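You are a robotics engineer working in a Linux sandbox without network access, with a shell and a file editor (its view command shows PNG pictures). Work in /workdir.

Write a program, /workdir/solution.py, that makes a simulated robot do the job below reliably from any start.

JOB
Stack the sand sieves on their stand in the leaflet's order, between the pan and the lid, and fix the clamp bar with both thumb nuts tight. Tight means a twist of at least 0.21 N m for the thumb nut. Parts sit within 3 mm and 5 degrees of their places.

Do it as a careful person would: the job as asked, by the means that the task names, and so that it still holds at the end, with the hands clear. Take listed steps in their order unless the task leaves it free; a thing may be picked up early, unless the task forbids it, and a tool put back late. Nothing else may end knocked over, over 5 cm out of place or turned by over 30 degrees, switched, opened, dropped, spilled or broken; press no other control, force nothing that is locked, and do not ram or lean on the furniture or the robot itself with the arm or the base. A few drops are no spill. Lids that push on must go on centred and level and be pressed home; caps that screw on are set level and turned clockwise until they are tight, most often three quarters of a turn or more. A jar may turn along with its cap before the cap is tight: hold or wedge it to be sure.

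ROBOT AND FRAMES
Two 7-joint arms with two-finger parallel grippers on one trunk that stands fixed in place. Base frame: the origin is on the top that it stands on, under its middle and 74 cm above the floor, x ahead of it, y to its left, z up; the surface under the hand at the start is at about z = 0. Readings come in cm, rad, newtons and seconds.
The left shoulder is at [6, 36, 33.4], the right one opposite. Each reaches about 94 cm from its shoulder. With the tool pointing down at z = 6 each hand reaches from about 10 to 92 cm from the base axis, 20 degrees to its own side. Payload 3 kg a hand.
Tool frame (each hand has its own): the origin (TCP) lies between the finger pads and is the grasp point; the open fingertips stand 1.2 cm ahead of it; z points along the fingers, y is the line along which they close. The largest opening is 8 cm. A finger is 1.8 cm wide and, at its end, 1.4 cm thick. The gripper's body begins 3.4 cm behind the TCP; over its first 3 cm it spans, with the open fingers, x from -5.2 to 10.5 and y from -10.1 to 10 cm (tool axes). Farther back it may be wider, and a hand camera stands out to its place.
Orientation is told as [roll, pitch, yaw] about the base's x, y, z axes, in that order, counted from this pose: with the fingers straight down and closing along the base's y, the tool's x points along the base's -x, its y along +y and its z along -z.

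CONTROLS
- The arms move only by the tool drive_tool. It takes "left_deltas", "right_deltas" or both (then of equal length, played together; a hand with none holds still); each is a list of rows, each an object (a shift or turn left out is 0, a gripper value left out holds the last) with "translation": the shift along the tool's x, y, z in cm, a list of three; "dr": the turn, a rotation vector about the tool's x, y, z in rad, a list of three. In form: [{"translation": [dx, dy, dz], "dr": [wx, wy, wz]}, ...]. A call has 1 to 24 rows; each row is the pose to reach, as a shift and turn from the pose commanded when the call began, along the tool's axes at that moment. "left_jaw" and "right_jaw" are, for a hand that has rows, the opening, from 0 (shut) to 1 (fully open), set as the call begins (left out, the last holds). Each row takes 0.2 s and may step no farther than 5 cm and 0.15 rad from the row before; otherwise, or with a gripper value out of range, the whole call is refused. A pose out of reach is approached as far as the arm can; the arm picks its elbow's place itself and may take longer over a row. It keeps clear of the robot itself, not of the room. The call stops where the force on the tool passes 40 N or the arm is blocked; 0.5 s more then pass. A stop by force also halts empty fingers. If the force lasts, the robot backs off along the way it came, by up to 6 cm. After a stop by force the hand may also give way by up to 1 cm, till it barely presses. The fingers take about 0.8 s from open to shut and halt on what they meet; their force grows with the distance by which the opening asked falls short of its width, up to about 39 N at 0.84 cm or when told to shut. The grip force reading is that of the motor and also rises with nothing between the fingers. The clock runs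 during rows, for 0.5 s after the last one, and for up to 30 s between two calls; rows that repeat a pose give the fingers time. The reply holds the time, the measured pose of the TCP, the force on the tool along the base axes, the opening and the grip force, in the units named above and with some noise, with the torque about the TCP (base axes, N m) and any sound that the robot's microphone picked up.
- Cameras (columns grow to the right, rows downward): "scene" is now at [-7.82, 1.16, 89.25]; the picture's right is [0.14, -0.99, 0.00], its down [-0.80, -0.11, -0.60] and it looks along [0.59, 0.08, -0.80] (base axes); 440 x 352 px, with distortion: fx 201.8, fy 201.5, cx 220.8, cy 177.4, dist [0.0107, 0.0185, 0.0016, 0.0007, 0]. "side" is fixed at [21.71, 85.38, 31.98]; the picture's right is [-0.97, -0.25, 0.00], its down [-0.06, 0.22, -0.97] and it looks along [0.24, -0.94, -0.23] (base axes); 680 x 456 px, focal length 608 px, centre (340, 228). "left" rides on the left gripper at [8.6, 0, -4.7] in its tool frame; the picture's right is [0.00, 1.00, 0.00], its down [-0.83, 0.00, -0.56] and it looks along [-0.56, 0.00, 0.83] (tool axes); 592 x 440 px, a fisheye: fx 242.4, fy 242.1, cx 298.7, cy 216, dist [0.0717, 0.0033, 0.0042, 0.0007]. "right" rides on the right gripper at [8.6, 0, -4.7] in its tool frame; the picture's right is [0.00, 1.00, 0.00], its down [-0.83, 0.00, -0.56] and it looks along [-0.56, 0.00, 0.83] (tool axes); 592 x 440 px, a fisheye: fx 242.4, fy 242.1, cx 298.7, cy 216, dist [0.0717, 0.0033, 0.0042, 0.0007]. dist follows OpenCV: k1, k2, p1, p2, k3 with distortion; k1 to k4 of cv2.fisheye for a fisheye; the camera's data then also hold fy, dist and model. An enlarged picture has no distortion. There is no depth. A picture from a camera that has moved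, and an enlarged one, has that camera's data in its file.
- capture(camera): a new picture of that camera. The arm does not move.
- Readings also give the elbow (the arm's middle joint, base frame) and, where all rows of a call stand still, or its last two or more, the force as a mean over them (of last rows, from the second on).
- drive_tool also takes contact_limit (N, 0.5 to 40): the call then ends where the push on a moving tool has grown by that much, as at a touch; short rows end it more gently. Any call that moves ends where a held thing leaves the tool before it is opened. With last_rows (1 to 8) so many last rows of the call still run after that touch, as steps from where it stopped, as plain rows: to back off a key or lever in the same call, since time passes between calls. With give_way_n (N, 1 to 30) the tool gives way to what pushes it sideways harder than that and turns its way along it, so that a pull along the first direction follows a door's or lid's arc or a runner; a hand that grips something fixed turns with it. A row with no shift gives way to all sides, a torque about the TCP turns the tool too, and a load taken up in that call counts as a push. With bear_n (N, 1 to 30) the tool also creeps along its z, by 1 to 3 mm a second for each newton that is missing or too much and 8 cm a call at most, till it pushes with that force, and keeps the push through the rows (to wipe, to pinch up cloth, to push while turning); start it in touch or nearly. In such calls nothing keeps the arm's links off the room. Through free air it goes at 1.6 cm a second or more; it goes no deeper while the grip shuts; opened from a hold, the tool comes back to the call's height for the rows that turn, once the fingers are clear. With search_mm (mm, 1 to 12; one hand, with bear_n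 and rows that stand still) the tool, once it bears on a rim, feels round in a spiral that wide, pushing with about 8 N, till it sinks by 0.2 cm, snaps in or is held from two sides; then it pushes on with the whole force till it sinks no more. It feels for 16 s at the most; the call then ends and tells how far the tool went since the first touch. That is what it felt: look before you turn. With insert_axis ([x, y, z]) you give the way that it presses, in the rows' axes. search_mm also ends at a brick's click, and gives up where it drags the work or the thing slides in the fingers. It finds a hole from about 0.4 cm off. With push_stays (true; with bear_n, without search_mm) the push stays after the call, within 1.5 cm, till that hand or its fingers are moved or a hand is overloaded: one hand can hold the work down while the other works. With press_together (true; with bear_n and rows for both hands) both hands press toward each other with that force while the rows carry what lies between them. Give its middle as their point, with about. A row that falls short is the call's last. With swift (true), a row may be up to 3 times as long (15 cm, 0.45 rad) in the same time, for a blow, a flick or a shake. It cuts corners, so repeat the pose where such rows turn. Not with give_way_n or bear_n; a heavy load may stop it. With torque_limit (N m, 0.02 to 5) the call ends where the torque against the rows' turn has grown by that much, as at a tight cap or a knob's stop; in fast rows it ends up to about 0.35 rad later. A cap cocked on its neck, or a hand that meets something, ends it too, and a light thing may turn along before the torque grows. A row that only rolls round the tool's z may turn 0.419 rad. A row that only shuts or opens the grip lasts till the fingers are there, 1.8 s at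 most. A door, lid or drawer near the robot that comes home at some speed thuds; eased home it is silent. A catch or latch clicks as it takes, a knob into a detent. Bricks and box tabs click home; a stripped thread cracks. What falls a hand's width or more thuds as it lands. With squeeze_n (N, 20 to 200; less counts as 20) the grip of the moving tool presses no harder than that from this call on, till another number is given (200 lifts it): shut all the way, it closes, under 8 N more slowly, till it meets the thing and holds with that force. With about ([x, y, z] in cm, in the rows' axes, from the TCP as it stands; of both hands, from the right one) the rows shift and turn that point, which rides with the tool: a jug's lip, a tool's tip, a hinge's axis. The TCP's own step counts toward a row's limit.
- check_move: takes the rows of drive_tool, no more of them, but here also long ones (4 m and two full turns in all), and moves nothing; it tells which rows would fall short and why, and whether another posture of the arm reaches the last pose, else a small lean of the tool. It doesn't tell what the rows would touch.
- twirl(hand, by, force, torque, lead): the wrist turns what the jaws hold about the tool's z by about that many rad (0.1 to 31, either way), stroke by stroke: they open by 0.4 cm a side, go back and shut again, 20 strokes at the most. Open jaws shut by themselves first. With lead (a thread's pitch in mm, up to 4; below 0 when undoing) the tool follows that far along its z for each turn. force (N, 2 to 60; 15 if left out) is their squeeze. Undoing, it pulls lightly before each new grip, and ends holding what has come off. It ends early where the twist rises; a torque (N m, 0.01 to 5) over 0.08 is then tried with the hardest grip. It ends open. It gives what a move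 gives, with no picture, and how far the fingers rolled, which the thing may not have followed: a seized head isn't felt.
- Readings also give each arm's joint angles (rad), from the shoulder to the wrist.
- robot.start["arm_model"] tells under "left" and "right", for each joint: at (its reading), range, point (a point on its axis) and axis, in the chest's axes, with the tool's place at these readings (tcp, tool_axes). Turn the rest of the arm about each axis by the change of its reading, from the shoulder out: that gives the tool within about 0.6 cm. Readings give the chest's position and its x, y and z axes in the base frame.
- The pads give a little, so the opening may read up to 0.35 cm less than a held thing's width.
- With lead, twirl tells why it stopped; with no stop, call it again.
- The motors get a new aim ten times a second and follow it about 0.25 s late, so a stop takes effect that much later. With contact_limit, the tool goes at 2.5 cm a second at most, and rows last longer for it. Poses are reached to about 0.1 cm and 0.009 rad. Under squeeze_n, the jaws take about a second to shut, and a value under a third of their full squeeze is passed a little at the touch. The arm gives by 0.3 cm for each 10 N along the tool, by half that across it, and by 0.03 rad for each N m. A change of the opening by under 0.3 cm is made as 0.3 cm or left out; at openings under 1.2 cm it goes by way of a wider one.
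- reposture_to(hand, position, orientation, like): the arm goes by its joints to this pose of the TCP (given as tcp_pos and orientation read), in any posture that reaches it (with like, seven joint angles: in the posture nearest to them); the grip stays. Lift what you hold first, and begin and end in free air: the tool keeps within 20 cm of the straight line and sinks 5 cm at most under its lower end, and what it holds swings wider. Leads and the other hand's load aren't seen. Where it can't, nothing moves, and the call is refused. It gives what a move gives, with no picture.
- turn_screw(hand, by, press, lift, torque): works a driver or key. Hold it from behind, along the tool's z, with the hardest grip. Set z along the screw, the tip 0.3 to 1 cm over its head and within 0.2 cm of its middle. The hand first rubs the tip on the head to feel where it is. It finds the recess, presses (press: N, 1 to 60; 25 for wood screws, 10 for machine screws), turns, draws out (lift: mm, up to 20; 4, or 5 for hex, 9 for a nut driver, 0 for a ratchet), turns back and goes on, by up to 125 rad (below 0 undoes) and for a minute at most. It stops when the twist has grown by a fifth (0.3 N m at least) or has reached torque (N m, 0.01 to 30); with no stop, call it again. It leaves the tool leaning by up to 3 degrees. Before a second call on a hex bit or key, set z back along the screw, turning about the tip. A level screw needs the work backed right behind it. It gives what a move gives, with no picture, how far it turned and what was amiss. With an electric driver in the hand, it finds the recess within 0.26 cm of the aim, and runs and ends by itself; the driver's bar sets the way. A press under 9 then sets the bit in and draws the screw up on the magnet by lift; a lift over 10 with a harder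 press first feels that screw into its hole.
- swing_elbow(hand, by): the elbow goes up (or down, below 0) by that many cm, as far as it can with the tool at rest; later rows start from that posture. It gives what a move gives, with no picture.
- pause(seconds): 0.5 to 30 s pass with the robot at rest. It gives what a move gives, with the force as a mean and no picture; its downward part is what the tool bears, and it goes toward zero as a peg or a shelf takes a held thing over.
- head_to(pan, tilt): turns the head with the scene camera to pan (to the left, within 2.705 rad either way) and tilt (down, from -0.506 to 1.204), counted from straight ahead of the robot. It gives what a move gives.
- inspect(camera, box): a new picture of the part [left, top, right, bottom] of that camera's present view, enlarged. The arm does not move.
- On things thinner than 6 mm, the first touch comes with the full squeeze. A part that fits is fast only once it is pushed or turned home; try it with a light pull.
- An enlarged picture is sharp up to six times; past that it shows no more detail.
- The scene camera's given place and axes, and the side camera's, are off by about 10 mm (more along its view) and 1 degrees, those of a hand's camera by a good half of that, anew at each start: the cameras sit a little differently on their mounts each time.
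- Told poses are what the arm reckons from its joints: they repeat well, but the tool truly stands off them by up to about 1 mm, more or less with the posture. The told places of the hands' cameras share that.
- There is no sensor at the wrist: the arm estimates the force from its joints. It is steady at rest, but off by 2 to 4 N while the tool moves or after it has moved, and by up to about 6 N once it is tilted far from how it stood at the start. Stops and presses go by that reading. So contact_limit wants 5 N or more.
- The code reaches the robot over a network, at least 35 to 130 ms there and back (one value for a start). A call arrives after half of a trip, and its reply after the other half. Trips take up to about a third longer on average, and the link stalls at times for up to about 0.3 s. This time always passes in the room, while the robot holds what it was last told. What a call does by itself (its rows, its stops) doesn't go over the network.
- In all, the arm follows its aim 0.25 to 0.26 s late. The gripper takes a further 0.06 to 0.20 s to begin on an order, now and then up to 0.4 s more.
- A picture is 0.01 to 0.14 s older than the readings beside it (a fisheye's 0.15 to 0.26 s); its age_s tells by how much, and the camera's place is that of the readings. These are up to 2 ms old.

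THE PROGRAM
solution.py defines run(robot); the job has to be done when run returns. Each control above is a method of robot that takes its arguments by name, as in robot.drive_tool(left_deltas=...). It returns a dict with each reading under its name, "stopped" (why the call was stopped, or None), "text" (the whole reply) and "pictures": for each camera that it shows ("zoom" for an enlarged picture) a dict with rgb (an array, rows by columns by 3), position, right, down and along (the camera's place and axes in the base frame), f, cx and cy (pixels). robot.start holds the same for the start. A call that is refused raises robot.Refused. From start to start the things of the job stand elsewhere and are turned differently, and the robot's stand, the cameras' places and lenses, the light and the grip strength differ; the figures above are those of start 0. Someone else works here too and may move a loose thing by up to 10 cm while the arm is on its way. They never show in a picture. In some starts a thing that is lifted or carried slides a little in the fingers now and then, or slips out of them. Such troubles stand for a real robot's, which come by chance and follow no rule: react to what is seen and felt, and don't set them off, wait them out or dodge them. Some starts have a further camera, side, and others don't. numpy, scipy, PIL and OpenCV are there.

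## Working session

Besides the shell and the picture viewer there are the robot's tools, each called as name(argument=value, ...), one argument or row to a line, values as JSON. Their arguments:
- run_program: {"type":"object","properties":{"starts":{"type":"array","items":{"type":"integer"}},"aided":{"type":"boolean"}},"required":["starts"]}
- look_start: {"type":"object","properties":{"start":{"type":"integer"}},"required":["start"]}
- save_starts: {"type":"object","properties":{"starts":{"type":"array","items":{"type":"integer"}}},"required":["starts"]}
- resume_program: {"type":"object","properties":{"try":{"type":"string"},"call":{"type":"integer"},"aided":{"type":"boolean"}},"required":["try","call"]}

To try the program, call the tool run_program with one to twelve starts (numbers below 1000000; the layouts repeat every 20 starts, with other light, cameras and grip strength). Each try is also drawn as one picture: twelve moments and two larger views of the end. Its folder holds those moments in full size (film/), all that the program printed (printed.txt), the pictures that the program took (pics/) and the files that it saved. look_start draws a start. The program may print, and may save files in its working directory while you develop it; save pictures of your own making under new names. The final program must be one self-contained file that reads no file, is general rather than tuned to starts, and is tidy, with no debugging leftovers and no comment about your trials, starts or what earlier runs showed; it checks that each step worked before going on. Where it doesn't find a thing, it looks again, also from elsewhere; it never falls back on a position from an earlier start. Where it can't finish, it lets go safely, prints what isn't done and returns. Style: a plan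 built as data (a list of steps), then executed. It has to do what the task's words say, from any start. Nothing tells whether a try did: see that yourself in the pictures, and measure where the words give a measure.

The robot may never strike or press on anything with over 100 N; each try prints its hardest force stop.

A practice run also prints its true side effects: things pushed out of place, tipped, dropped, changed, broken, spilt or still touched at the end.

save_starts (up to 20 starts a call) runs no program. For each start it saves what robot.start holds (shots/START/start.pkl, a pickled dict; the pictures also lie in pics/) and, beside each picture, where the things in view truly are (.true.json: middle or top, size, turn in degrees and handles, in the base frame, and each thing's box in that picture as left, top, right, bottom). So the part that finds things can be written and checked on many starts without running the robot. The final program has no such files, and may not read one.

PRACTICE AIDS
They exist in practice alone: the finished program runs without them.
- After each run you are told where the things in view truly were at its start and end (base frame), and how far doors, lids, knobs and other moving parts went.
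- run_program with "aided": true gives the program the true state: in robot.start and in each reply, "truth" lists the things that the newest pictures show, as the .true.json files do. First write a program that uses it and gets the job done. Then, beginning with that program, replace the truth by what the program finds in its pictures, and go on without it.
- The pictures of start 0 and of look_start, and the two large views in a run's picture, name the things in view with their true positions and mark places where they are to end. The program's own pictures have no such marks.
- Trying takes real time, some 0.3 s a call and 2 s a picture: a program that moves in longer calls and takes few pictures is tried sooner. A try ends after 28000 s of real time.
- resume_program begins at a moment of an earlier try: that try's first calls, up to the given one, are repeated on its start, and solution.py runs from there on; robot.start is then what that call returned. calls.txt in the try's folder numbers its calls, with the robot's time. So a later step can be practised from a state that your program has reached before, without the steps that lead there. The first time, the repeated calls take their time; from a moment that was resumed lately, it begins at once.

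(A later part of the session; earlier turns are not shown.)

```bash
cd /workdir && cat src/d_motion.py src/e_arm.py
```

```text
# ---------------------------------------------------------------- planning the arms' moves

HAND_SPHERES = np.array([(0, y, -6.5, 3.0) for y in (-7.2, -3.6, 0, 3.6, 7.2)]
                        + [(8.6, 0, -5.4, 2.2), (5.5, 0, -6.0, 2.2), (-3.2, 0, -7.0, 2.0), (0, 0, -12.5, 4.8),
                           (0, -4.2, -0.3, 1.5), (0, 4.2, -0.3, 1.5)])
COLUMN_RADIUS, COLUMN_TOP, MAST_RADIUS = 10.0, 30.0, 8.0
HOUSING = 7.5                   # how far a motor's housing stands out sideways from its joint


def turns(axis, angles):
    """The rotation matrices about one axis by an array of angles."""
    skew, angles = np.cross(np.eye(3), axis), np.asarray(angles)[..., None, None]
    return np.eye(3) + np.sin(angles) * skew + (1 - np.cos(angles)) * (skew @ skew)


def angle_about(axis, start, end):
    along = (start @ axis) * (end @ axis)
    return np.arctan2(np.cross(start, end) @ axis, np.sum(start * end, -1) - along)


def two_turns(outer, inner, start, end):
    """The two pairs of angles about crossing axes that take start to end; NaN where there are none."""
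    cosine, normal = outer @ inner, np.cross(outer, inner)
    u = (end @ outer - cosine * (start @ inner)) / (1 - cosine ** 2)
    v = (start @ inner - cosine * (end @ outer)) / (1 - cosine ** 2)
    rest = (np.sum(start * start, -1) - u * u - v * v - 2 * u * v * cosine) / (normal @ normal)
    rest = np.sqrt(np.where(rest >= 0, rest, np.nan))
    halfway = [u[:, None] * outer + v[:, None] * inner + side * rest[:, None] * normal for side in (1, -1)]
    return [(angle_about(outer, middle, end), angle_about(inner, start, middle)) for middle in halfway]


class Chain:
    """The joints of an arm. Its methods take arrays of postures, seven angles each."""

    def __init__(self, model, chest):
        self.rest = np.array(model["at"])
        self.low, self.high = np.array(model["range"]).T
        self.points = carry(chest, model["point"])
        self.axes = np.array([unit(chest[:3, :3] @ axis) for axis in model["axis"]])
        self.rest_tool = chest @ pose(model["tcp"], np.array(model["tool_axes"]).T)
        self.shoulder, self.elbow, self.wrist = self.points[[0, 3, 4]]
        self.shunned = []           # postures in which something has gone wrong
        forearm = self.axes[4] * (self.axes[4] @ (self.elbow - self.wrist))
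        motor = -HOUSING * self.axes[5] * np.sign(self.shoulder[1])     # the arms mirror each other
        self.arm_spheres = [(2, (self.shoulder + self.points[2]) / 2, 7.5), (2, self.points[2], 7.0),
                            *[(2, self.elbow + side * 5.5 * self.axes[3], 6.0) for side in (-1, 1)],
                            *[(3, self.wrist + share * forearm, 7.0) for share in (1, 0.66, 0.33, 0)],
                            (4, self.wrist + motor, 5.0), (4, self.wrist - motor, 5.0),
                            (6, carry(self.rest_tool, [0, 0, -21]), 5.5)]

    def links(self, joints):
        """How each link has moved from where it was at rest."""
        moved = [np.eye(4)]
        for k in range(7):
            step = np.zeros((*np.shape(joints)[:-1], 4, 4))
            step[..., :3, :3], step[..., 3, 3] = turns(self.axes[k], joints[..., k] - self.rest[k]), 1
            step[..., :3, 3] = self.points[k] - step[..., :3, :3] @ self.points[k]
            moved.append(moved[-1] @ step)
        return moved[1:]

    def tool(self, joints):
        return self.links(joints)[6] @ self.rest_tool

    def spheres(self, joints, load=()):
        """Centres and radii of spheres that fill the arm, the hand and its load."""
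        links = self.links(joints)
        spheres = self.arm_spheres + [(6, carry(self.rest_tool, s[:3]), s[3]) for s in [*HAND_SPHERES, *load]]
        centres = [links[k][..., :3, :3] @ centre + links[k][..., :3, 3] for k, centre, _ in spheres]
        return np.stack(centres, -2), np.array([radius for _, _, radius in spheres])

    def own_gaps(self, joints, centres):
        """From the spheres' centres to the arm's column; for the wrist's motor, to the shoulder's housings."""
        gaps = gap_to_post(centres, self.shoulder, COLUMN_RADIUS, COLUMN_TOP) + 1
        housing = HOUSING * turns(self.axes[0], joints[..., 0] - self.rest[0]) @ self.axes[1]
        housings = self.shoulder + np.stack([-housing, housing], -2)
        gaps[..., :6] = gaps[..., 9] = np.inf
        gaps[..., 8] = np.linalg.norm(centres[..., [8], :] - housings, axis=-1).min(-1) - 9.5
        return gaps

    def postures(self, target):
        """Postures that put the tool at the target, over the whole range of the last joint."""
        axes, last = self.axes, np.arange(self.low[6], self.high[6], 0.02)
        moved = target @ np.linalg.inv(self.rest_tool)
        hand = moved[:3, :3] @ turns(axes[6], self.rest[6] - last)
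        inward = self.shoulder - carry(moved, self.points[6]) - hand @ (self.wrist - self.points[6])
        lower, upper = self.wrist - self.elbow, self.shoulder - self.elbow
        cosine = (lower @ lower + upper @ upper - np.sum(inward ** 2, 1)) / np.sqrt(4 * (lower @ lower) * (upper @ upper))
        bend = angle_about(axes[3], lower, upper)
        fourth = bend - np.sign(bend) * np.arccos(np.where(np.abs(cosine) <= 1, cosine, np.nan))
        found = []
        for fifth, sixth in two_turns(axes[4], axes[5], np.einsum("nji,nj->ni", hand, inward),
                                      turns(axes[3], -fourth) @ upper - lower):
            upper_arm = hand @ turns(axes[5], -sixth) @ turns(axes[4], -fifth) @ turns(axes[3], -fourth)
            for first, second in two_turns(axes[0], axes[1], np.tile(axes[2], (len(last), 1)), upper_arm @ axes[2]):
                third = angle_about(axes[2], axes[1],
                                    turns(axes[1], -second) @ turns(axes[0], -first) @ upper_arm @ axes[1])
                found.append(self.rest + np.c_[first, second, third, fourth, fifth, sixth, last - self.rest[6]])
        middle = (self.low + self.high) / 2
        found = middle + wrap(np.vstack(found) - middle)
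        return found[self.margin(found) > 0]

    def margin(self, joints):
        return np.minimum(joints - self.low, self.high - joints).min(-1)

    def roll_room(self, joints):
        """How far the last joint can roll the tool clockwise."""
        return self.high[6] - joints[6] if self.axes[6] @ self.rest_tool[:3, 2] > 0 else joints[6] - self.low[6]


def gap_to_post(centres, middle, radius, top):
    aside, above = np.linalg.norm(centres[..., :2] - middle[:2], axis=-1) - radius, centres[..., 2] - top
    return np.where((aside > 0) & (above > 0), np.hypot(aside, above), np.maximum(aside, above))


@dataclass
class Room:
    """What an arm has to keep clear of. The floor stays high until the things on the table are known."""
    right: float
    left: float
    front: float
    floor: float = LEAFLET_TOP + 1
    stand: np.ndarray = None
    leaflet: np.ndarray = None
    other_arm: tuple = None

    def on_stand(self, place):
        return self.stand is not None and apart(place, self.stand) < (ROD_OFFSET + 1 if place[2, 3] > 15 else 2.5)

    def clearance(self, chain, joints, load=()):
        centres, radii = chain.spheres(joints, load)
        gaps = [centres[..., 2] - self.floor, chain.own_gaps(joints, centres),
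                gap_to_post(centres, np.zeros(2), MAST_RADIUS, 100),
                gap_to_post(centres, chain.shoulder * [1, -1, 1], COLUMN_RADIUS + 5, COLUMN_TOP + 12),
                centres[..., 1] - self.right, self.left - centres[..., 1], self.front - centres[..., 0]]
        if self.stand is not None:
            gaps += [gap_to_post(centres, carry(self.stand, [x, 0, 0]), radius, STUD_TOP)
                     for x, radius in ((-ROD_OFFSET, 1.7), (0, PAN.radius), (ROD_OFFSET, 1.7))]
        if self.leaflet is not None:
            behind, aside, up = np.moveaxis(carry(np.linalg.inv(self.leaflet), centres), -1, 0)
            front = up * np.sin(LEAFLET_LEAN) - behind * np.cos(LEAFLET_LEAN)
            faces = np.maximum(front, up - LEAFLET_TOP), np.abs(aside) - LEAFLET_HALF
            gaps.append(np.hypot(*np.maximum(faces, 0)) + np.minimum(np.maximum(*faces), 0))
        if self.other_arm is not None:
            gaps += [np.linalg.norm(centres - centre, axis=-1) - radius - 1 for centre, radius in zip(*self.other_arm)]
        return (np.min(gaps, 0) - radii).min(-1)


def plan_posture(chain, room, start, way, load=()):
    """The best posture at the first pose of a way along which the tool is then driven, and its cost.

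    Only the first pose has to keep above the floor; a way that ends on the stand may enter it.
    """
    first = joints = chain.postures(way[0])
    if not len(first):
        return None, np.inf
    ease = np.minimum((chain.margin(first) - 0.05) / 0.2, (room.clearance(chain, first, load) - 0.5) / 3)
    close = replace(room, floor=-10, stand=None if room.on_stand(way[-1]) else room.stand)
    for target in way[1:]:
        following = chain.postures(target)
        if not len(following):
            return None, np.inf
        change = np.abs(joints[:, None] - following).max(2)
        joints = following[change.argmin(1)]
        ease = np.min([ease, (chain.margin(joints) - 0.05) / 0.2, (close.clearance(chain, joints) - 0.5) / 3,
                       np.where(change.min(1) < 0.9, 1, -1)], 0)
    awkward = first[:, :5] ** 2 @ [0.05, 0.15, 0.05, 0, 0.05]
    awkward += sum(0.7 * np.exp(-np.sum((posture - shunned) ** 2, 1)) for shunned in chain.shunned for posture in (first, joints))
    costs = np.where(ease > 0, 1 - np.sqrt(np.clip(ease, 0, 1)) + awkward + 0.03 * np.abs(first - start).sum(1), np.inf)
    return first[costs.argmin()], costs.min()


def plan_route(chain, room, start, goal, load, random):
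    """Postures to pass through on a clear way from start to goal, or None."""
    ends = room.clearance(chain, np.array([start, goal]), load)
    shares = np.linspace(0, 1, 12)[:, None]
    wanted = np.interp(np.arange(36), [0, 6, 29, 35], [min(ends[0], 3), 3, 3, min(ends[1], 3)])

    def judge(vias):
        stops = np.concatenate([np.broadcast_to(start, vias[:, :1].shape), vias,
                                np.broadcast_to(goal, vias[:, :1].shape)], 1)
        path = np.concatenate([stops[:, [k]] * (1 - shares) + stops[:, [k + 1]] * shares for k in range(3)], 1)
        gaps, tool = room.clearance(chain, path, load), chain.tool(path)
        sunk = tool[:, [0, -1], 2, 3].min(1, keepdims=True) - tool[..., 2, 3]
        travel = np.linalg.norm(np.diff(tool[..., :3, 3], axis=1), axis=2).sum(1)
        costs = (np.sum(np.maximum(wanted - gaps, 0) ** 2 + np.maximum(sunk - 1, 0) ** 2, 1) + 0.03 * travel
                 + 0.3 * np.sum(np.diff(stops, axis=1) ** 2, (1, 2)) + 2 * (1 + tool[..., 2, 2]).mean(1))
        return costs, (gaps - wanted).min(1), gaps.min(1)

    straight = np.linspace(start, goal, 4)[1:-1]
    if judge(straight[None])[1][0] > -0.7:
        return [goal]
    for first_spread in (0.3, 0.5, 0.8):
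        middle, spread = straight, first_spread
        for _ in range(14):
            tries = np.clip(middle + spread * random.normal(size=(120, 2, 7)), chain.low + 0.07, chain.high - 0.07)
            best = tries[np.argsort(judge(tries)[0])[:16]]
            middle, spread = best.mean(0), 0.4 * spread + 0.7 * best.std(0)
        if judge(best[:1])[2][0] > min(ends.min() - 0.3, 1.5):
            return [*best[0], goal]
    return None


# ---------------------------------------------------------------- the arms


class Arm:
    """An arm with its hand camera. aim is the pose last commanded, tool the one last read."""

    def __init__(self, robot, side):
        start = robot.start
        self.robot, self.side, self.sign = robot, side, 1 if side == "left" else -1
        self.chain = Chain(start["arm_model"][side], pose(start["chest position"], np.array(start["chest axes"]).T))
        self.read(start)
        self.aim, self.first_tool, self.lens = self.tool, self.tool, View(start["pictures"][side])
        self.mount = np.zeros(6)
        self.held = None
        self.way_out = []
        self.parked = self.at_rest = False

    def read(self, reply):
        def reading(name):
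            return np.array(reply[f"{self.side}_{name}"])

        axes = Rotation.from_euler("xyz", reading("orientation")).as_matrix() @ FINGERS_DOWN
        self.tool, self.joints = pose(reading("tcp_pos"), axes), reading("joint angles")
        self.opening, self.force = float(reading("opening")), reading("force")
        return reply

    def rows_to(self, target, step=3.0):
        shift, twist = carry(np.linalg.inv(self.aim), target[:3, 3]), turn_between(self.aim, target)
        count = int(np.clip(np.ceil(max(np.linalg.norm(shift) / step, np.linalg.norm(twist) / 0.12)), 1, 24))
        return {f"{self.side}_deltas": [{"translation": (shift * k / count).tolist(), "dr": (twist * k / count).tolist()}
                                        for k in range(1, count + 1)]}

    def can_drive(self, target):
        return "fall short" not in self.robot.check_move(**self.rows_to(target))["text"]

    def drive(self, target, step=3.0, **options):
        """Moves the tool straight to the target. Tells why it stopped early, if it did."""
        reply = self.read(self.robot.drive_tool(**self.rows_to(target, step), **options))
        self.parked = self.at_rest = False
        if "out of reach" in reply["text"] and np.linalg.norm((self.tool - target)[:3, 3]) > 0.3:
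            self.aim = self.tool
            raise Trouble(f"the {self.side} arm fell short of {target[:3, 3].round(1)}")
        self.aim = self.tool if reply["stopped"] else target
        return reply["stopped"]

    def glide(self, target, limit=10):
        """Moves the tool straight to the target, where nothing should be in the way."""
        stopped = self.drive(target, **({"contact_limit": limit} if limit else {}))
        if stopped:
            raise Trouble(f"the {self.side} hand stopped at {self.tool[:3, 3].round(1)}: {stopped}")

    def wait(self, seconds=0.5):
        self.read(self.robot.pause(seconds=seconds))
        self.at_rest = True

    def set_jaws(self, width, rows=4):
        still = [{"translation": [0, 0, 0]}] * rows
        self.read(self.robot.drive_tool(**{f"{self.side}_deltas": still, f"{self.side}_jaw": min(width / 8, 1.0)}))

    def grips(self, part):
        return abs(self.opening - part.width() + 0.1) < 0.45

    def holds_squarely(self):
        """Whether the held part is upright and gripped in its middle, as for setting it on the stand."""
        part = self.held
        return not part.tumbled and abs(swivel_of(part.in_hand)) < 0.2 and abs(part.in_hand[0, 3]) < BAR_END_GRIP / 2

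    def press(self, force, roll=0.0, **options):
        """Bears down with that force, and rolls the tool clockwise as far as asked or as the wrist allows."""
        roll = min(roll, max(0.0, self.chain.roll_room(self.joints) - 0.15))
        rows = [{"dr": [0, 0, angle]} for angle in np.linspace(0, roll, 4 + int(roll / 0.3))[1:]]
        self.read(self.robot.drive_tool(**{f"{self.side}_deltas": rows}, bear_n=force, **options))
        self.aim, self.at_rest = self.tool, False

    def twirl(self, angle, torque):
        """Screws what is between the jaws; tells whether the twist rose to that torque."""
        reply = self.read(self.robot.twirl(hand=self.side, by=float(np.clip(angle, -30, 30)), torque=torque,
                                           lead=float(np.copysign(10 * THREAD_PITCH, angle))))
        self.aim, self.at_rest = self.tool, False
        return "rose to the torque" in (reply["stopped"] or "")

    def swing(self, joints, target=None, halvings=3):
        """Goes by the joints to a posture, in halves where the tool's path bows or the whole move is refused."""
        path = self.chain.tool(np.linspace(self.joints, joints, 9))[:, :3, 3]
        bow = np.linalg.norm(path - np.linspace(path[0], path[-1], 9), axis=1).max()
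        target = self.chain.tool(joints) if target is None else target
        orientation = Rotation.from_matrix(target[:3, :3] @ FINGERS_DOWN).as_euler("xyz")
        reply = None
        if bow < 12 and path[:, 2].min() > path[[0, -1], 2].min() - 3:
            with suppress(self.robot.Refused):
                reply = self.read(self.robot.reposture_to(hand=self.side, position=target[:3, 3].tolist(),
                                                          orientation=orientation.tolist(), like=joints.tolist()))
        if reply is None and not halvings:
            raise NoRoute(f"the {self.side} arm can't go by its joints to {target[:3, 3].round(1)}")
        if reply is None:
            self.swing((self.joints + joints) / 2, None, halvings - 1)
            return self.swing(joints, target, halvings - 1)
        self.parked = self.at_rest = False
        self.aim = self.tool if reply["stopped"] else target
        if reply["stopped"]:
            raise Trouble(f"the {self.side} arm stopped at {self.tool[:3, 3].round(1)}: {reply['stopped']}")

    def load(self):
        """Spheres in the tool's frame that fill the part that is held."""
        return np.add(self.held.kind.spheres(), [self.held.in_hand[0, 3], 0, 0, 0]) if self.held else ()

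    def posts(self):
        """The fingers, as upright cylinders that hide what is behind them."""
        tips = carry(self.tool, [[0, side * (self.opening / 2 + 0.9), 1.2] for side in (-1, 1)])
        return [(x, y, 1.2, z, z + 5) for x, y, z in tips]

    def look(self, middle=None, radius=None):
        """The camera's whole view, or an enlarged one of level circles round one or more points."""
        if not self.at_rest:
            self.wait()
        if middle is None:
            return View(self.robot.capture(camera=self.side)["pictures"][self.side], self.mount)
        outline = np.vstack([circle(radius, z, count=16)[:, :3] + point
                             for z in (-0.5, 0.5) for point in np.atleast_2d(middle)])
        pixels = self.lens.remount(self.mount).project(carry(self.first_tool @ np.linalg.inv(self.tool), outline))
        corner = np.clip(pixels.min(0), 0, self.lens.size - 40)
        box = [*corner, *np.clip(pixels.max(0), corner + 40, self.lens.size)]
        reply = self.robot.inspect(camera=self.side, box=[int(value) for value in box])
        return View(reply["pictures"]["zoom"], self.mount)


def calibrate(sightings):
    """The camera's mount that makes views of the stand agree, the stand's pose and the share of edges that match.

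    For each pose of the hand, sightings holds a list of (view, edges, the stand's pose as that view alone shows it).
    """
    def like(group):
        return [other for other in sightings if abs(wrap(yaw_of(other[0][2]) - yaw_of(group[0][2]))) < 0.1]

    sightings = max(map(like, sightings), key=len, default=[])
    if len(sightings) < 4:
        return None, None, 0
    first = at_height(sightings[0][0][2], 0)
    numbers, views, models, alone = zip(*[(number, *seen) for number, group in enumerate(sightings) for seen in group])

    def stand_at(values):
        return nudged(first, [*values[6:9], 0, 0, values[9]])

    def places(values):
        """The stand as each view should show it, given that the hand stands a little off its told poses."""
        for view in views:
            view.remount(values[:6])
        return [shifted(stand_at(values), values[10:].reshape(-1, 3)[number]) for number in numbers]

    def traces_at(poses):
        return [EdgeTrace(view, edges, place, GREY, 0.08, hiding(rod_posts(place)) if edges is STAND_EDGES else None)
                for view, edges, place in zip(views, models, poses)]

    def misses(values):
        return np.concatenate([trace.misses(place) / trace.scale for trace, place in zip(traces, places(values))])

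    spread = np.array([0.8] * 3 + [0.02] * 3 + [3, 3, 0.03, 0.1] + [0.03] * 3 * len(sightings))
    values, traces = np.zeros(len(spread)), traces_at(alone)
    for tolerance in (0.6, 0.1, 0.03):
        values = settle(misses, values, spread, tolerance)
    traces = traces_at(places(values))
    values = settle(misses, values, spread, 0.03)
    shares = [trace.agreement(place) for trace, place, edges in zip(traces, places(values), models) if edges is STAND_EDGES]
    say('  cal', values[:3], np.degrees(values[3:6]), stand_at(values)[:3, 3], np.abs(values[10:]).max(), numbers, np.array(shares))
    return values[:6], stand_at(values), min(shares)
```

```bash
cd /workdir && sed -n 1,380p src/f_job.py
```

```text
# ---------------------------------------------------------------- the job

TRAVEL_FLOOR = 3.8
WALL_MARGIN = 2.5               # a wall may stand at any edge of the table
HOVER = 24.0
JAW_ROOM = 1.8
PASSING_ANGLES = np.radians([-28.5, 28.5, 151.5, 208.5])    # off the line of the rods, at which a hand fits between them
CALIBRATION_VIEWS = [(-100, 0, 0, 24), (-10, 12, 0, 30), (0, -2, 12, 27), (10, 0, 0, 33), (90, 0, 0, 24), (180, 0, 0, 24)]
LOOKOUTS = [(37, 28, 180), (36, 22, 0), (38, 4, 180), (40, 45, 180), (46, 30, 90)]
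LEANS = np.radians([-12, 40])   # the least and the most at which a hand clears the table
DODGING_LEAN = np.radians(25)   # keeps the wrist off the stand
UPSIDE_DOWN = np.radians(145)   # a part that swivels more in one hand is passed to the other
MEETING_PLACES = list(product((32, 42, 52), (-24, -12, 0, 12, 24), (44, 52)))
PALM = [*product((-4.4, 0, 5, 9.7), (-3, 0, 3), [-4.2]), *product((-2.2, 2.2), (-9, -6, 6, 9), [-4.2])]
SEATED, SEATED_TILT = 0.2, np.radians(4.5)
PLAY = 0.05                     # of a part in the rim below it
LEAD_IN = 0.42                  # how far a nut sinks onto its stud before the thread begins
STARTING_ROLL = 2.0
TORQUES = (0.35, 0.28, 0.24)    # N m; the next one is asked for where the pads slip on a seated nut


def righting_angles(place):
    """Headings and leans at which to grip a tumbled part, each with a cost by how far from upright that leaves it."""
    up = place[:3, 2]
    for heading in np.arctan2(up[1], up[0]) + np.radians(np.arange(0, 360, 15)):
        askew, tilt = abs(np.cross(bearing(heading), up)[2]), np.arctan2(up @ bearing(heading), up[2])
        for lean in np.unique(np.clip([0, DODGING_LEAN, -tilt, wrap(np.pi - tilt)], *LEANS)) if askew < 0.2 else ():
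            swivel = wrap(tilt + lean)
            rest = np.pi + 0.5 - abs(swivel) if abs(swivel) > UPSIDE_DOWN else abs(swivel - np.clip(swivel, *LEANS))
            yield heading, lean, 3 * rest + 4 * askew + 0.3 * abs(lean)


def cheapest(options, failure):
    """Of options that each begin with their cost, the rest of the best one."""
    best = min(options, key=lambda option: option[0], default=[np.inf])
    if not np.isfinite(best[0]):
        raise Trouble(failure)
    return best[1:]


class Job:
    def __init__(self, robot):
        self.robot = robot
        self.left, self.right = self.arms = [Arm(robot, side) for side in ("left", "right")]
        left, right = (View(robot.start["pictures"][arm.side]) for arm in self.arms)
        self.room = Room(right=WALL_MARGIN - table_reach(right, bearing(-np.pi / 2), 50),
                         left=table_reach(left, bearing(np.pi / 2), 50) - WALL_MARGIN,
                         front=min(table_reach(view, bearing(0), 62) for view in (left, right)) - WALL_MARGIN)
        self.parkings = {arm: self.plan_parking(arm) for arm in self.arms}
        self.random = np.random.default_rng(0)
        self.wanted = [PAN, *SIEVES.values(), LID, BAR, NUT, NUT]   # the first is the one in work
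        self.stack = []
        self.loose = []
        self.stud_sides = (1, -1)
        self.homes = []                                             # parts as they lay when first picked up
        self.handled = set()                                        # kinds of parts that may lie in any attitude

    # ---- getting about

    def other(self, arm):
        return self.right if arm is self.left else self.left

    def busy_arm(self):
        return min(self.right, self.left, key=lambda arm: (arm.held is None, arm.parked))

    def plan_parking(self, arm):
        place = downward((36, np.clip(46 * arm.sign, self.room.right + 17, self.room.left - 17), 50), np.pi)
        return plan_posture(arm.chain, self.room, arm.joints, [place])[0], place

    def plan_way(self, arm, way, load=None):
        """The posture in which to begin a way, and its cost, with the other arm parked."""
        other = self.other(arm)
        room = replace(self.room, other_arm=other.chain.spheres(self.parkings[other][0]))
        return plan_posture(arm.chain, room, arm.joints, way, arm.load() if load is None else load)

    def back_out(self, arm):
        while arm.way_out:
            arm.glide(arm.way_out[-1], None)
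            arm.way_out.pop()

    def swing_to(self, arm, joints, target):
        self.back_out(arm)
        other = self.other(arm)
        room = replace(self.room, other_arm=other.chain.spheres(other.joints, other.load()))
        for _ in range(3):
            route = plan_route(arm.chain, room, arm.joints, joints, arm.load(), self.random)
            if route:
                with suppress(NoRoute):
                    for via in route[:-1]:
                        arm.swing(via)
                    return arm.swing(joints, target)
        arm.chain.shunned.append(joints)
        raise NoRoute(f"the {arm.side} arm found no clear route to {target[:3, 3].round(1)}")

    def park(self, arm):
        if not arm.parked:
            self.swing_to(arm, *self.parkings[arm])
            arm.parked = True

    def travel(self, arm, joints, target):
        self.park(self.other(arm))
        self.swing_to(arm, joints, target)

    def visit(self, arm, target):
        """Takes the hand to a pose in free air; tells whether it got there."""
        joints, cost = self.plan_way(arm, [target])
        try:
            if np.isfinite(cost):
                self.travel(arm, joints, target)
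        except NoRoute:
            return False
        return np.isfinite(cost)

    def clear_hands(self):
        for arm in self.arms:
            self.back_out(arm)
            if arm.aim[2, 3] < self.room.floor + 8:
                arm.glide(at_height(arm.aim, self.room.floor + 8), None)
        for arm in self.arms:
            self.park(arm)

    # ---- finding things

    def stack_top(self):
        return STAND_TOP + sum(kind.rise for kind in self.stack)

    def nut_seat(self, number):
        return self.room.stand @ pose([self.stud_sides[number] * ROD_OFFSET, 0, self.stack_top() + NUT.rise])

    def seat(self):
        """Where the part in work is to sit."""
        if self.wanted[0] is NUT:
            return self.nut_seat(2 - self.wanted.count(NUT))
        return at_height(self.room.stand, self.stack_top() + self.wanted[0].rise)

    def search_stand(self):
        arm, known, stack_top = self.busy_arm(), self.room.stand, self.stack and self.stack_top()
        places = [] if known is None else [known @ downward((0, 3 * side, 30), side * np.pi / 2) for side in (-1, 1)]
        places += [downward((x, y * arm.sign, 33), np.radians(heading)) for x, y, heading in
                   [(38, 4, 180), (36, 0, 0), *LOOKOUTS]]
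        for place in places:
            if self.visit(arm, place):
                stand, agreement = find_stand(arm.look(), carry(place, [-3, 0, 0]), 24, stack_top)
                if agreement > 0.4:
                    stand, agreement = find_stand(arm.look(carry(stand, 2 * UP), 9), stand[:2, 3], 3, stack_top)
                if agreement > 0.6:
                    yaw = yaw_of(stand) if known is None else yaw_of(known) + wrap(yaw_of(stand) - yaw_of(known), np.pi)
                    self.room.stand, self.room.floor = level([*stand[:2, 3], 0], yaw), TRAVEL_FLOOR
                    return
        raise Trouble("the stand is nowhere to be seen")

    def sight_stand(self, arm):
        """Views of the stand's foot and studs by the camera as told, in the form that calibrate takes."""
        view = arm.look(carry(self.room.stand, 2 * UP), 7.5).remount(np.zeros(6))
        stand, agreement = find_stand(view, self.room.stand[:2, 3], 3)
        seen = [(view, STAND_EDGES, stand)]
        for side in (-1, 1) if agreement > 0.6 else ():
            guess = carry(stand, [side * ROD_OFFSET, 0, STUD_TOP])
            view = arm.look(guess, 1.5).remount(np.zeros(6))
            stud = find_stud(view, guess)
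            if stud is not None:
                seen.append((view, STUD_EDGES + [side * ROD_OFFSET, 0, STUD_TOP, 0, 0, 0, 0, 0], shifted(stand, stud - guess)))
        return seen if agreement > 0.6 else None

    def calibrate_camera(self, side):
        """Finds how a hand's camera sits, from views of the stand all round and from aside."""
        arm = getattr(self, side)
        middle = self.room.stand[:3, 3]
        inward = np.arctan2(*(arm.chain.shoulder - middle)[1::-1])
        places = [downward(middle + turn(UP * inward) @ [nearer, -aside * arm.sign, z], inward + np.radians(heading) * arm.sign)
                  for heading, nearer, aside, z in CALIBRATION_VIEWS]
        sightings = [seen for seen in (self.sight_stand(arm) for place in places if self.visit(arm, place)) if seen]
        mount, stand, agreement = calibrate(sightings)
        if agreement < 0.6:
            raise Trouble(f"the {arm.side} camera's views of the stand do not agree")
        arm.mount, self.room.stand = mount, at_height(stand, 0)
        self.stud_sides = (1, -1) if carry(np.linalg.inv(stand), self.right.chain.shoulder)[0] > 0 else (-1, 1)

    def study_leaflet(self):
        arm = self.right
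        for y in (-6, -22, 10):
            facing = downward((40, y, 36), np.pi) @ pose(axes=turn([0, -0.6, 0]))
            if self.visit(arm, facing):
                leaflet, score = find_leaflet(arm.look())
                drawings = on_leaflet(leaflet, *np.transpose(LEAFLET_SIEVE_CELLS))
                order = read_leaflet(arm.look(drawings, 4), leaflet) if score > 0.25 else None
                if order:
                    self.room.leaflet, self.wanted[1:1 + len(order)] = leaflet, [SIEVES[colour] for colour in order]
                    return
        raise Trouble("the leaflet could not be read")

    def may_lie_at(self, place):
        behind, aside, _ = carry(np.linalg.inv(self.room.leaflet), place[:3, 3])
        return apart(place, self.room.stand) > 4 and (behind < 0 or abs(aside) > LEAFLET_HALF)

    def look_closely(self, arm, part, margin=1.5):
        """Measures a part anew; tells whether it still lies about where it was."""
        kind, posts = part.kind, [*arm.posts(), *rod_posts(self.room.stand)]
        if part.tumbled and kind is not BAR:
            view = arm.look(part.waist(), kind.radius + 2)
            place = polish_tumbled([*part.views, view], kind, part.pose, posts)[0]
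            part.pose, share, _ = fit_tumbled([view], kind, place, posts)
            say('  refit', kind.name, '%.2f' % share, part.pose[:3, 3], '%.0f' % np.degrees(tilt_of(part.pose)))
            return share > 0.3
        view = arm.look(part.outline(), kind.radius + margin)
        place = find_part(view, kind, overturned(part.pose, BAR_THICKNESS) if part.tumbled else part.pose, margin, posts)
        if place is None:
            return False
        if kind is BAR:
            part.tumbled = shows_pad(view, place)
            place = overturned(place, BAR_THICKNESS) if part.tumbled else place
        elif kind in SIEVES.values():
            heading, seen = label_heading(view, place)
            yaw = heading - np.pi / 2 if seen or not part.label_seen else yaw_of(part.pose)
            place, part.label_seen = place @ level((0, 0, 0), yaw - yaw_of(place)), seen or part.label_seen
        part.pose = place
        return True

    def missing(self, kind):
        return sum(part.kind is kind for part in self.loose) < self.wanted.count(kind)

    def is_new(self, part):
        """Whether a part is still missing, and is not one of its colour that has been noted already."""
        return self.missing(part.kind) and all(np.linalg.norm((other.outline() - part.waist())[:, :2], axis=1).min() > 1.5
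                                               for other in self.loose if other.kind.colour == part.kind.colour)

    def survey(self, arm, whole):
        """Notes the missing parts that a view shows lying level. Round parts that may be tumbled need a second view."""
        middle, half = carry(arm.tool, [-3, 0, 0])[:2], min(26, arm.tool[2, 3] + 6)
        layers = [(kind, kind.lying_top) for kind in dict.fromkeys(self.wanted) if kind is BAR or kind not in self.handled]
        for kind, z in layers + [(BAR, 1.5)] * (BAR in self.handled):
            for guess in candidates(whole, kind, middle, half, z, 8) if self.missing(kind) else ():
                part = Part(kind, guess)
                if (self.missing(kind) and self.may_lie_at(guess) and looks_like(whole, kind, guess, 0.15)
                        and self.look_closely(arm, part) and self.is_new(part)):
                    self.loose.append(part)

    def second_view(self, arm, part, first):
        """A view of a part from well aside of a first one, and from where the rods don't hide it; or None."""
        def merit(place):
            camera = place @ pose([8.6, 0, 0])
            return min(apart(camera, first.camera), 12) + min(apart(camera, self.room.stand), 15) - apart(place, part.pose) / 4

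        over = at_height(part.pose, max(HOVER, part.pose[2, 3] + 14))[:3, 3]
        places = [downward(over + aside * bearing(heading), heading)
                  for aside, heading in product((0, 10), np.radians(np.arange(0, 360, 45)))]
        if any(self.visit(arm, place) for place in sorted(places, key=merit, reverse=True)):
            return arm.look(part.waist(), part.kind.radius + 2.5)
        return None

    def survey_tumbled(self, arm, guesses, floor):
        """Notes those of the guessed parts, in whatever attitude, that two views show lying on a floor."""
        posts = rod_posts(self.room.stand)
        for part, view in [(part, arm.look(part.waist(), part.kind.radius + 2.5)) for part in guesses]:
            part.pose = find_tumbled([view], part.kind, part.pose, 2, posts) if self.is_new(part) else None
            second = part.pose is not None and self.is_new(part) and self.second_view(arm, part, view)
            part.pose = find_tumbled([view, second], part.kind, part.pose, 2, posts) if second else None
            if part.pose is not None and floor - 0.7 < part.lowest() < floor + 4.5:
                part.tumbled, part.views = tilt_of(part.pose) > SEATED_TILT, (view, second)
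                self.loose.append(part)

    def search_part(self, kind):
        """Looks for a part from one place after another, beginning on the side where its board lies."""
        first = self.left if kind in SIEVES.values() else self.right
        for (x, y, heading), arm in product(LOOKOUTS, (first, self.other(first))):
            if self.visit(arm, downward((x, y * arm.sign, 28), np.radians(heading) * arm.sign)):
                whole = arm.look()
                self.survey(arm, whole)
                if kind in self.handled - {BAR}:
                    parts = [Part(kind, guess) for guess in tumbled_candidates(whole, kind, carry(arm.tool, [-3, 0, 0]))]
                    self.survey_tumbled(arm, [part for part in parts if self.may_lie_at(part.pose) and self.is_new(part)][:6], 0)
                if any(part.kind is kind for part in self.loose):
                    return
        self.handled.add(kind)
        raise Trouble(f"the {kind.name} is nowhere to be seen")

    # ---- picking up

    def ways_to_seat(self, seat, kind):
        """The tool's ways down to where a part is to sit."""
        angles = {BAR: (0, np.pi), NUT: np.radians(np.arange(0, 360, 30))}.get(kind, PASSING_ANGLES)
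        ends = [downward(seat[:3, 3] - UP * kind.grip_depth, yaw_of(seat) + angle) for angle in angles]
        rolls = np.linspace(0, STARTING_ROLL, 4) if kind is NUT else [0]
        return [[at_height(end, HOVER), *[end @ level((0, 0, 0), roll) for roll in rolls]] for end in ends]

    def grasp_of(self, part, tool):
        """The pose, turned like that tool, for gripping an upright part at its top or a tumbled one by its waist.

        The bar is gripped in its middle or at an end, whichever is nearest to the tool.
        """
        axes = tool[:3, :3]
        if part.kind is BAR:
            along = carry(np.linalg.inv(part.pose), tool[:3, 3])[0]
            part = replace(part, pose=part.pose @ pose([BAR_END_GRIP * round(along / BAR_END_GRIP), 0, 0]))
        if not part.tumbled:
            return pose(part.pose[:3, 3] - UP * part.kind.grip_depth, axes)
        floor = max(part.lowest(), self.stack_top() * self.room.on_stand(part.pose))
        tips = part.waist()[2] + 1.2 * axes[2, 2] - 0.9 * abs(axes[2, 0])
        return pose(part.waist() - axes[:, 2] * max(0.55, (tips - floor - 0.3) / axes[2, 2]), axes)

    def ways_down(self, arm, part, grasp):
        """Ways down to a grasp on the table, each with a cost; none where the open hand has no room."""
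        hand = carry(grasp, [*PALM, *[(0, side * (part.width() + JAW_ROOM + 1.6) / 2, 0) for side in (-1, 1)]])
        posts = [(point, other.kind.radius, point[2]) for other in self.loose if other is not part for point in other.outline()]
        posts += [(point, 2, STAND_TOP) for point in carry(self.room.stand, STAND_BORDER)]
        room = min(3, *[gap_to_post(hand, *post).min() for post in posts])
        outward, cost = (grasp[:3, 3] - arm.chain.shoulder) * [1, 1, 0], 0.2 * (3 - room)
        high, low, lowest = (at_height(grasp, z + max(0, grasp[2, 3] - 3.6)) for z in (10.5, 7.7, 6.3))
        if room < 1.2:
            return []
        if np.linalg.norm(outward) < 21.5:
            return [([shifted(low, 22.5 * unit(outward) - outward), lowest, grasp], cost)]
        return [([high, grasp], cost), ([low, grasp], cost + 0.2)]

    def ways_to_grasp(self, arm, part):
        """Ways down to a loose part, each with a cost."""
        kind, yaw = part.kind, yaw_of(part.pose)
        if self.room.on_stand(part.pose):
            seat = level(part.pose[:3, 3], yaw if kind is BAR else yaw_of(self.room.stand))
            grasps = [self.grasp_of(part, way[0]) for way in self.ways_to_seat(seat, kind)]
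            return [([at_height(grasp, HOVER), grasp], 3 * abs(grasp[:3, 1] @ part.pose[:3, 2])) for grasp in grasps]
        spots = [(0, 0)]        # how far behind its middle, and at what cost
        if kind is BAR:
            angles = [(yaw, 0, 0), (yaw + np.pi, 0, 0)]
            spots = [(BAR_END_GRIP, 5)] + ([] if part.tumbled else spots)
        elif part.tumbled:
            angles = righting_angles(part.pose)
        else:
            labelled, headings = kind in SIEVES.values(), np.radians(np.arange(0, 360, 20))
            angles = [(yaw + angle, 0, 0) for angle in PASSING_ANGLES if labelled]
            angles += [(heading, 0, 1.5 * labelled) for heading in headings]
            angles += [(heading, DODGING_LEAN, 5) for heading in headings]
        grasps = [(self.grasp_of(part, downward(part.pose[:3, 3] - behind * bearing(heading), heading, lean)), cost + more)
                  for (heading, lean, cost), (behind, more) in product(angles, spots)]
        return [(way, cost + more) for grasp, cost in grasps for way, more in self.ways_down(arm, part, grasp)]

    def seating_cost(self, arm, seat, kind):
        return min(self.plan_way(arm, way, kind.spheres())[1] for way in self.ways_to_seat(seat, kind))

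    def plan_grasp(self, kind):
        """The arm, part, posture and way that serve best to fetch a part of this kind for its seat."""
        ways, options = [], [(np.inf,)]
        for arm in self.arms:
            seating = self.seating_cost(arm, self.seat(), kind)
            for part in [part for part in self.loose if part.kind is kind]:
                stretch = max(0, np.linalg.norm((part.pose[:3, 3] - arm.chain.shoulder)[:2]) - 45) / 20
                ways += [(seating + stretch + cost, arm, part, way) for way, cost in self.ways_to_grasp(arm, part)]
        for cost, arm, part, way in sorted(ways, key=lambda option: option[0]):
            if cost < min(option[0] for option in options):
                joints, effort = self.plan_way(arm, way, kind.spheres())
                options.append((cost + effort, arm, part, joints, way))
        return cheapest(options, f"no hand can take the {kind.name} from where it lies to its place")

    def follow(self, arm, joints, way):
        """Takes the hand along a way, up to its last pose but one."""
        self.travel(arm, joints, way[0])
        for before, above in zip(way, way[1:-1]):
            arm.way_out.append(before)
            arm.glide(above, None)

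    def reach_over(self, kind):
        """Brings a hand over a part of this kind and gives the arm, the part and the pose of the grasp."""
        for attempt in range(6):
            if not any(part.kind is kind for part in self.loose):
                self.search_part(kind)
            arm, part, joints, way = self.plan_grasp(kind)
            self.follow(arm, joints, way)
            arm.set_jaws(part.width() + JAW_ROOM, 1)
            planned = part.pose
            if not self.look_closely(arm, part):
                self.loose.clear()
                continue
            turns_along = kind is BAR or attempt < 3 and not (part.tumbled or self.room.on_stand(planned))
            twist = wrap(yaw_of(part.pose) - yaw_of(planned), np.pi) * turns_along
            slope = np.cross(UP, part.pose[:3, 2]) * part.pose[2, 2] * (kind is BAR)
            grasp = self.grasp_of(part, nudged(way[-1], np.r_[0, 0, 0, UP * twist + slope]))
            if apart(part.pose, planned) < 1.0 and abs(twist) < 0.2:
                if arm.can_drive(grasp):
                    return arm, part, grasp
                arm.chain.shunned.append(arm.joints)
```

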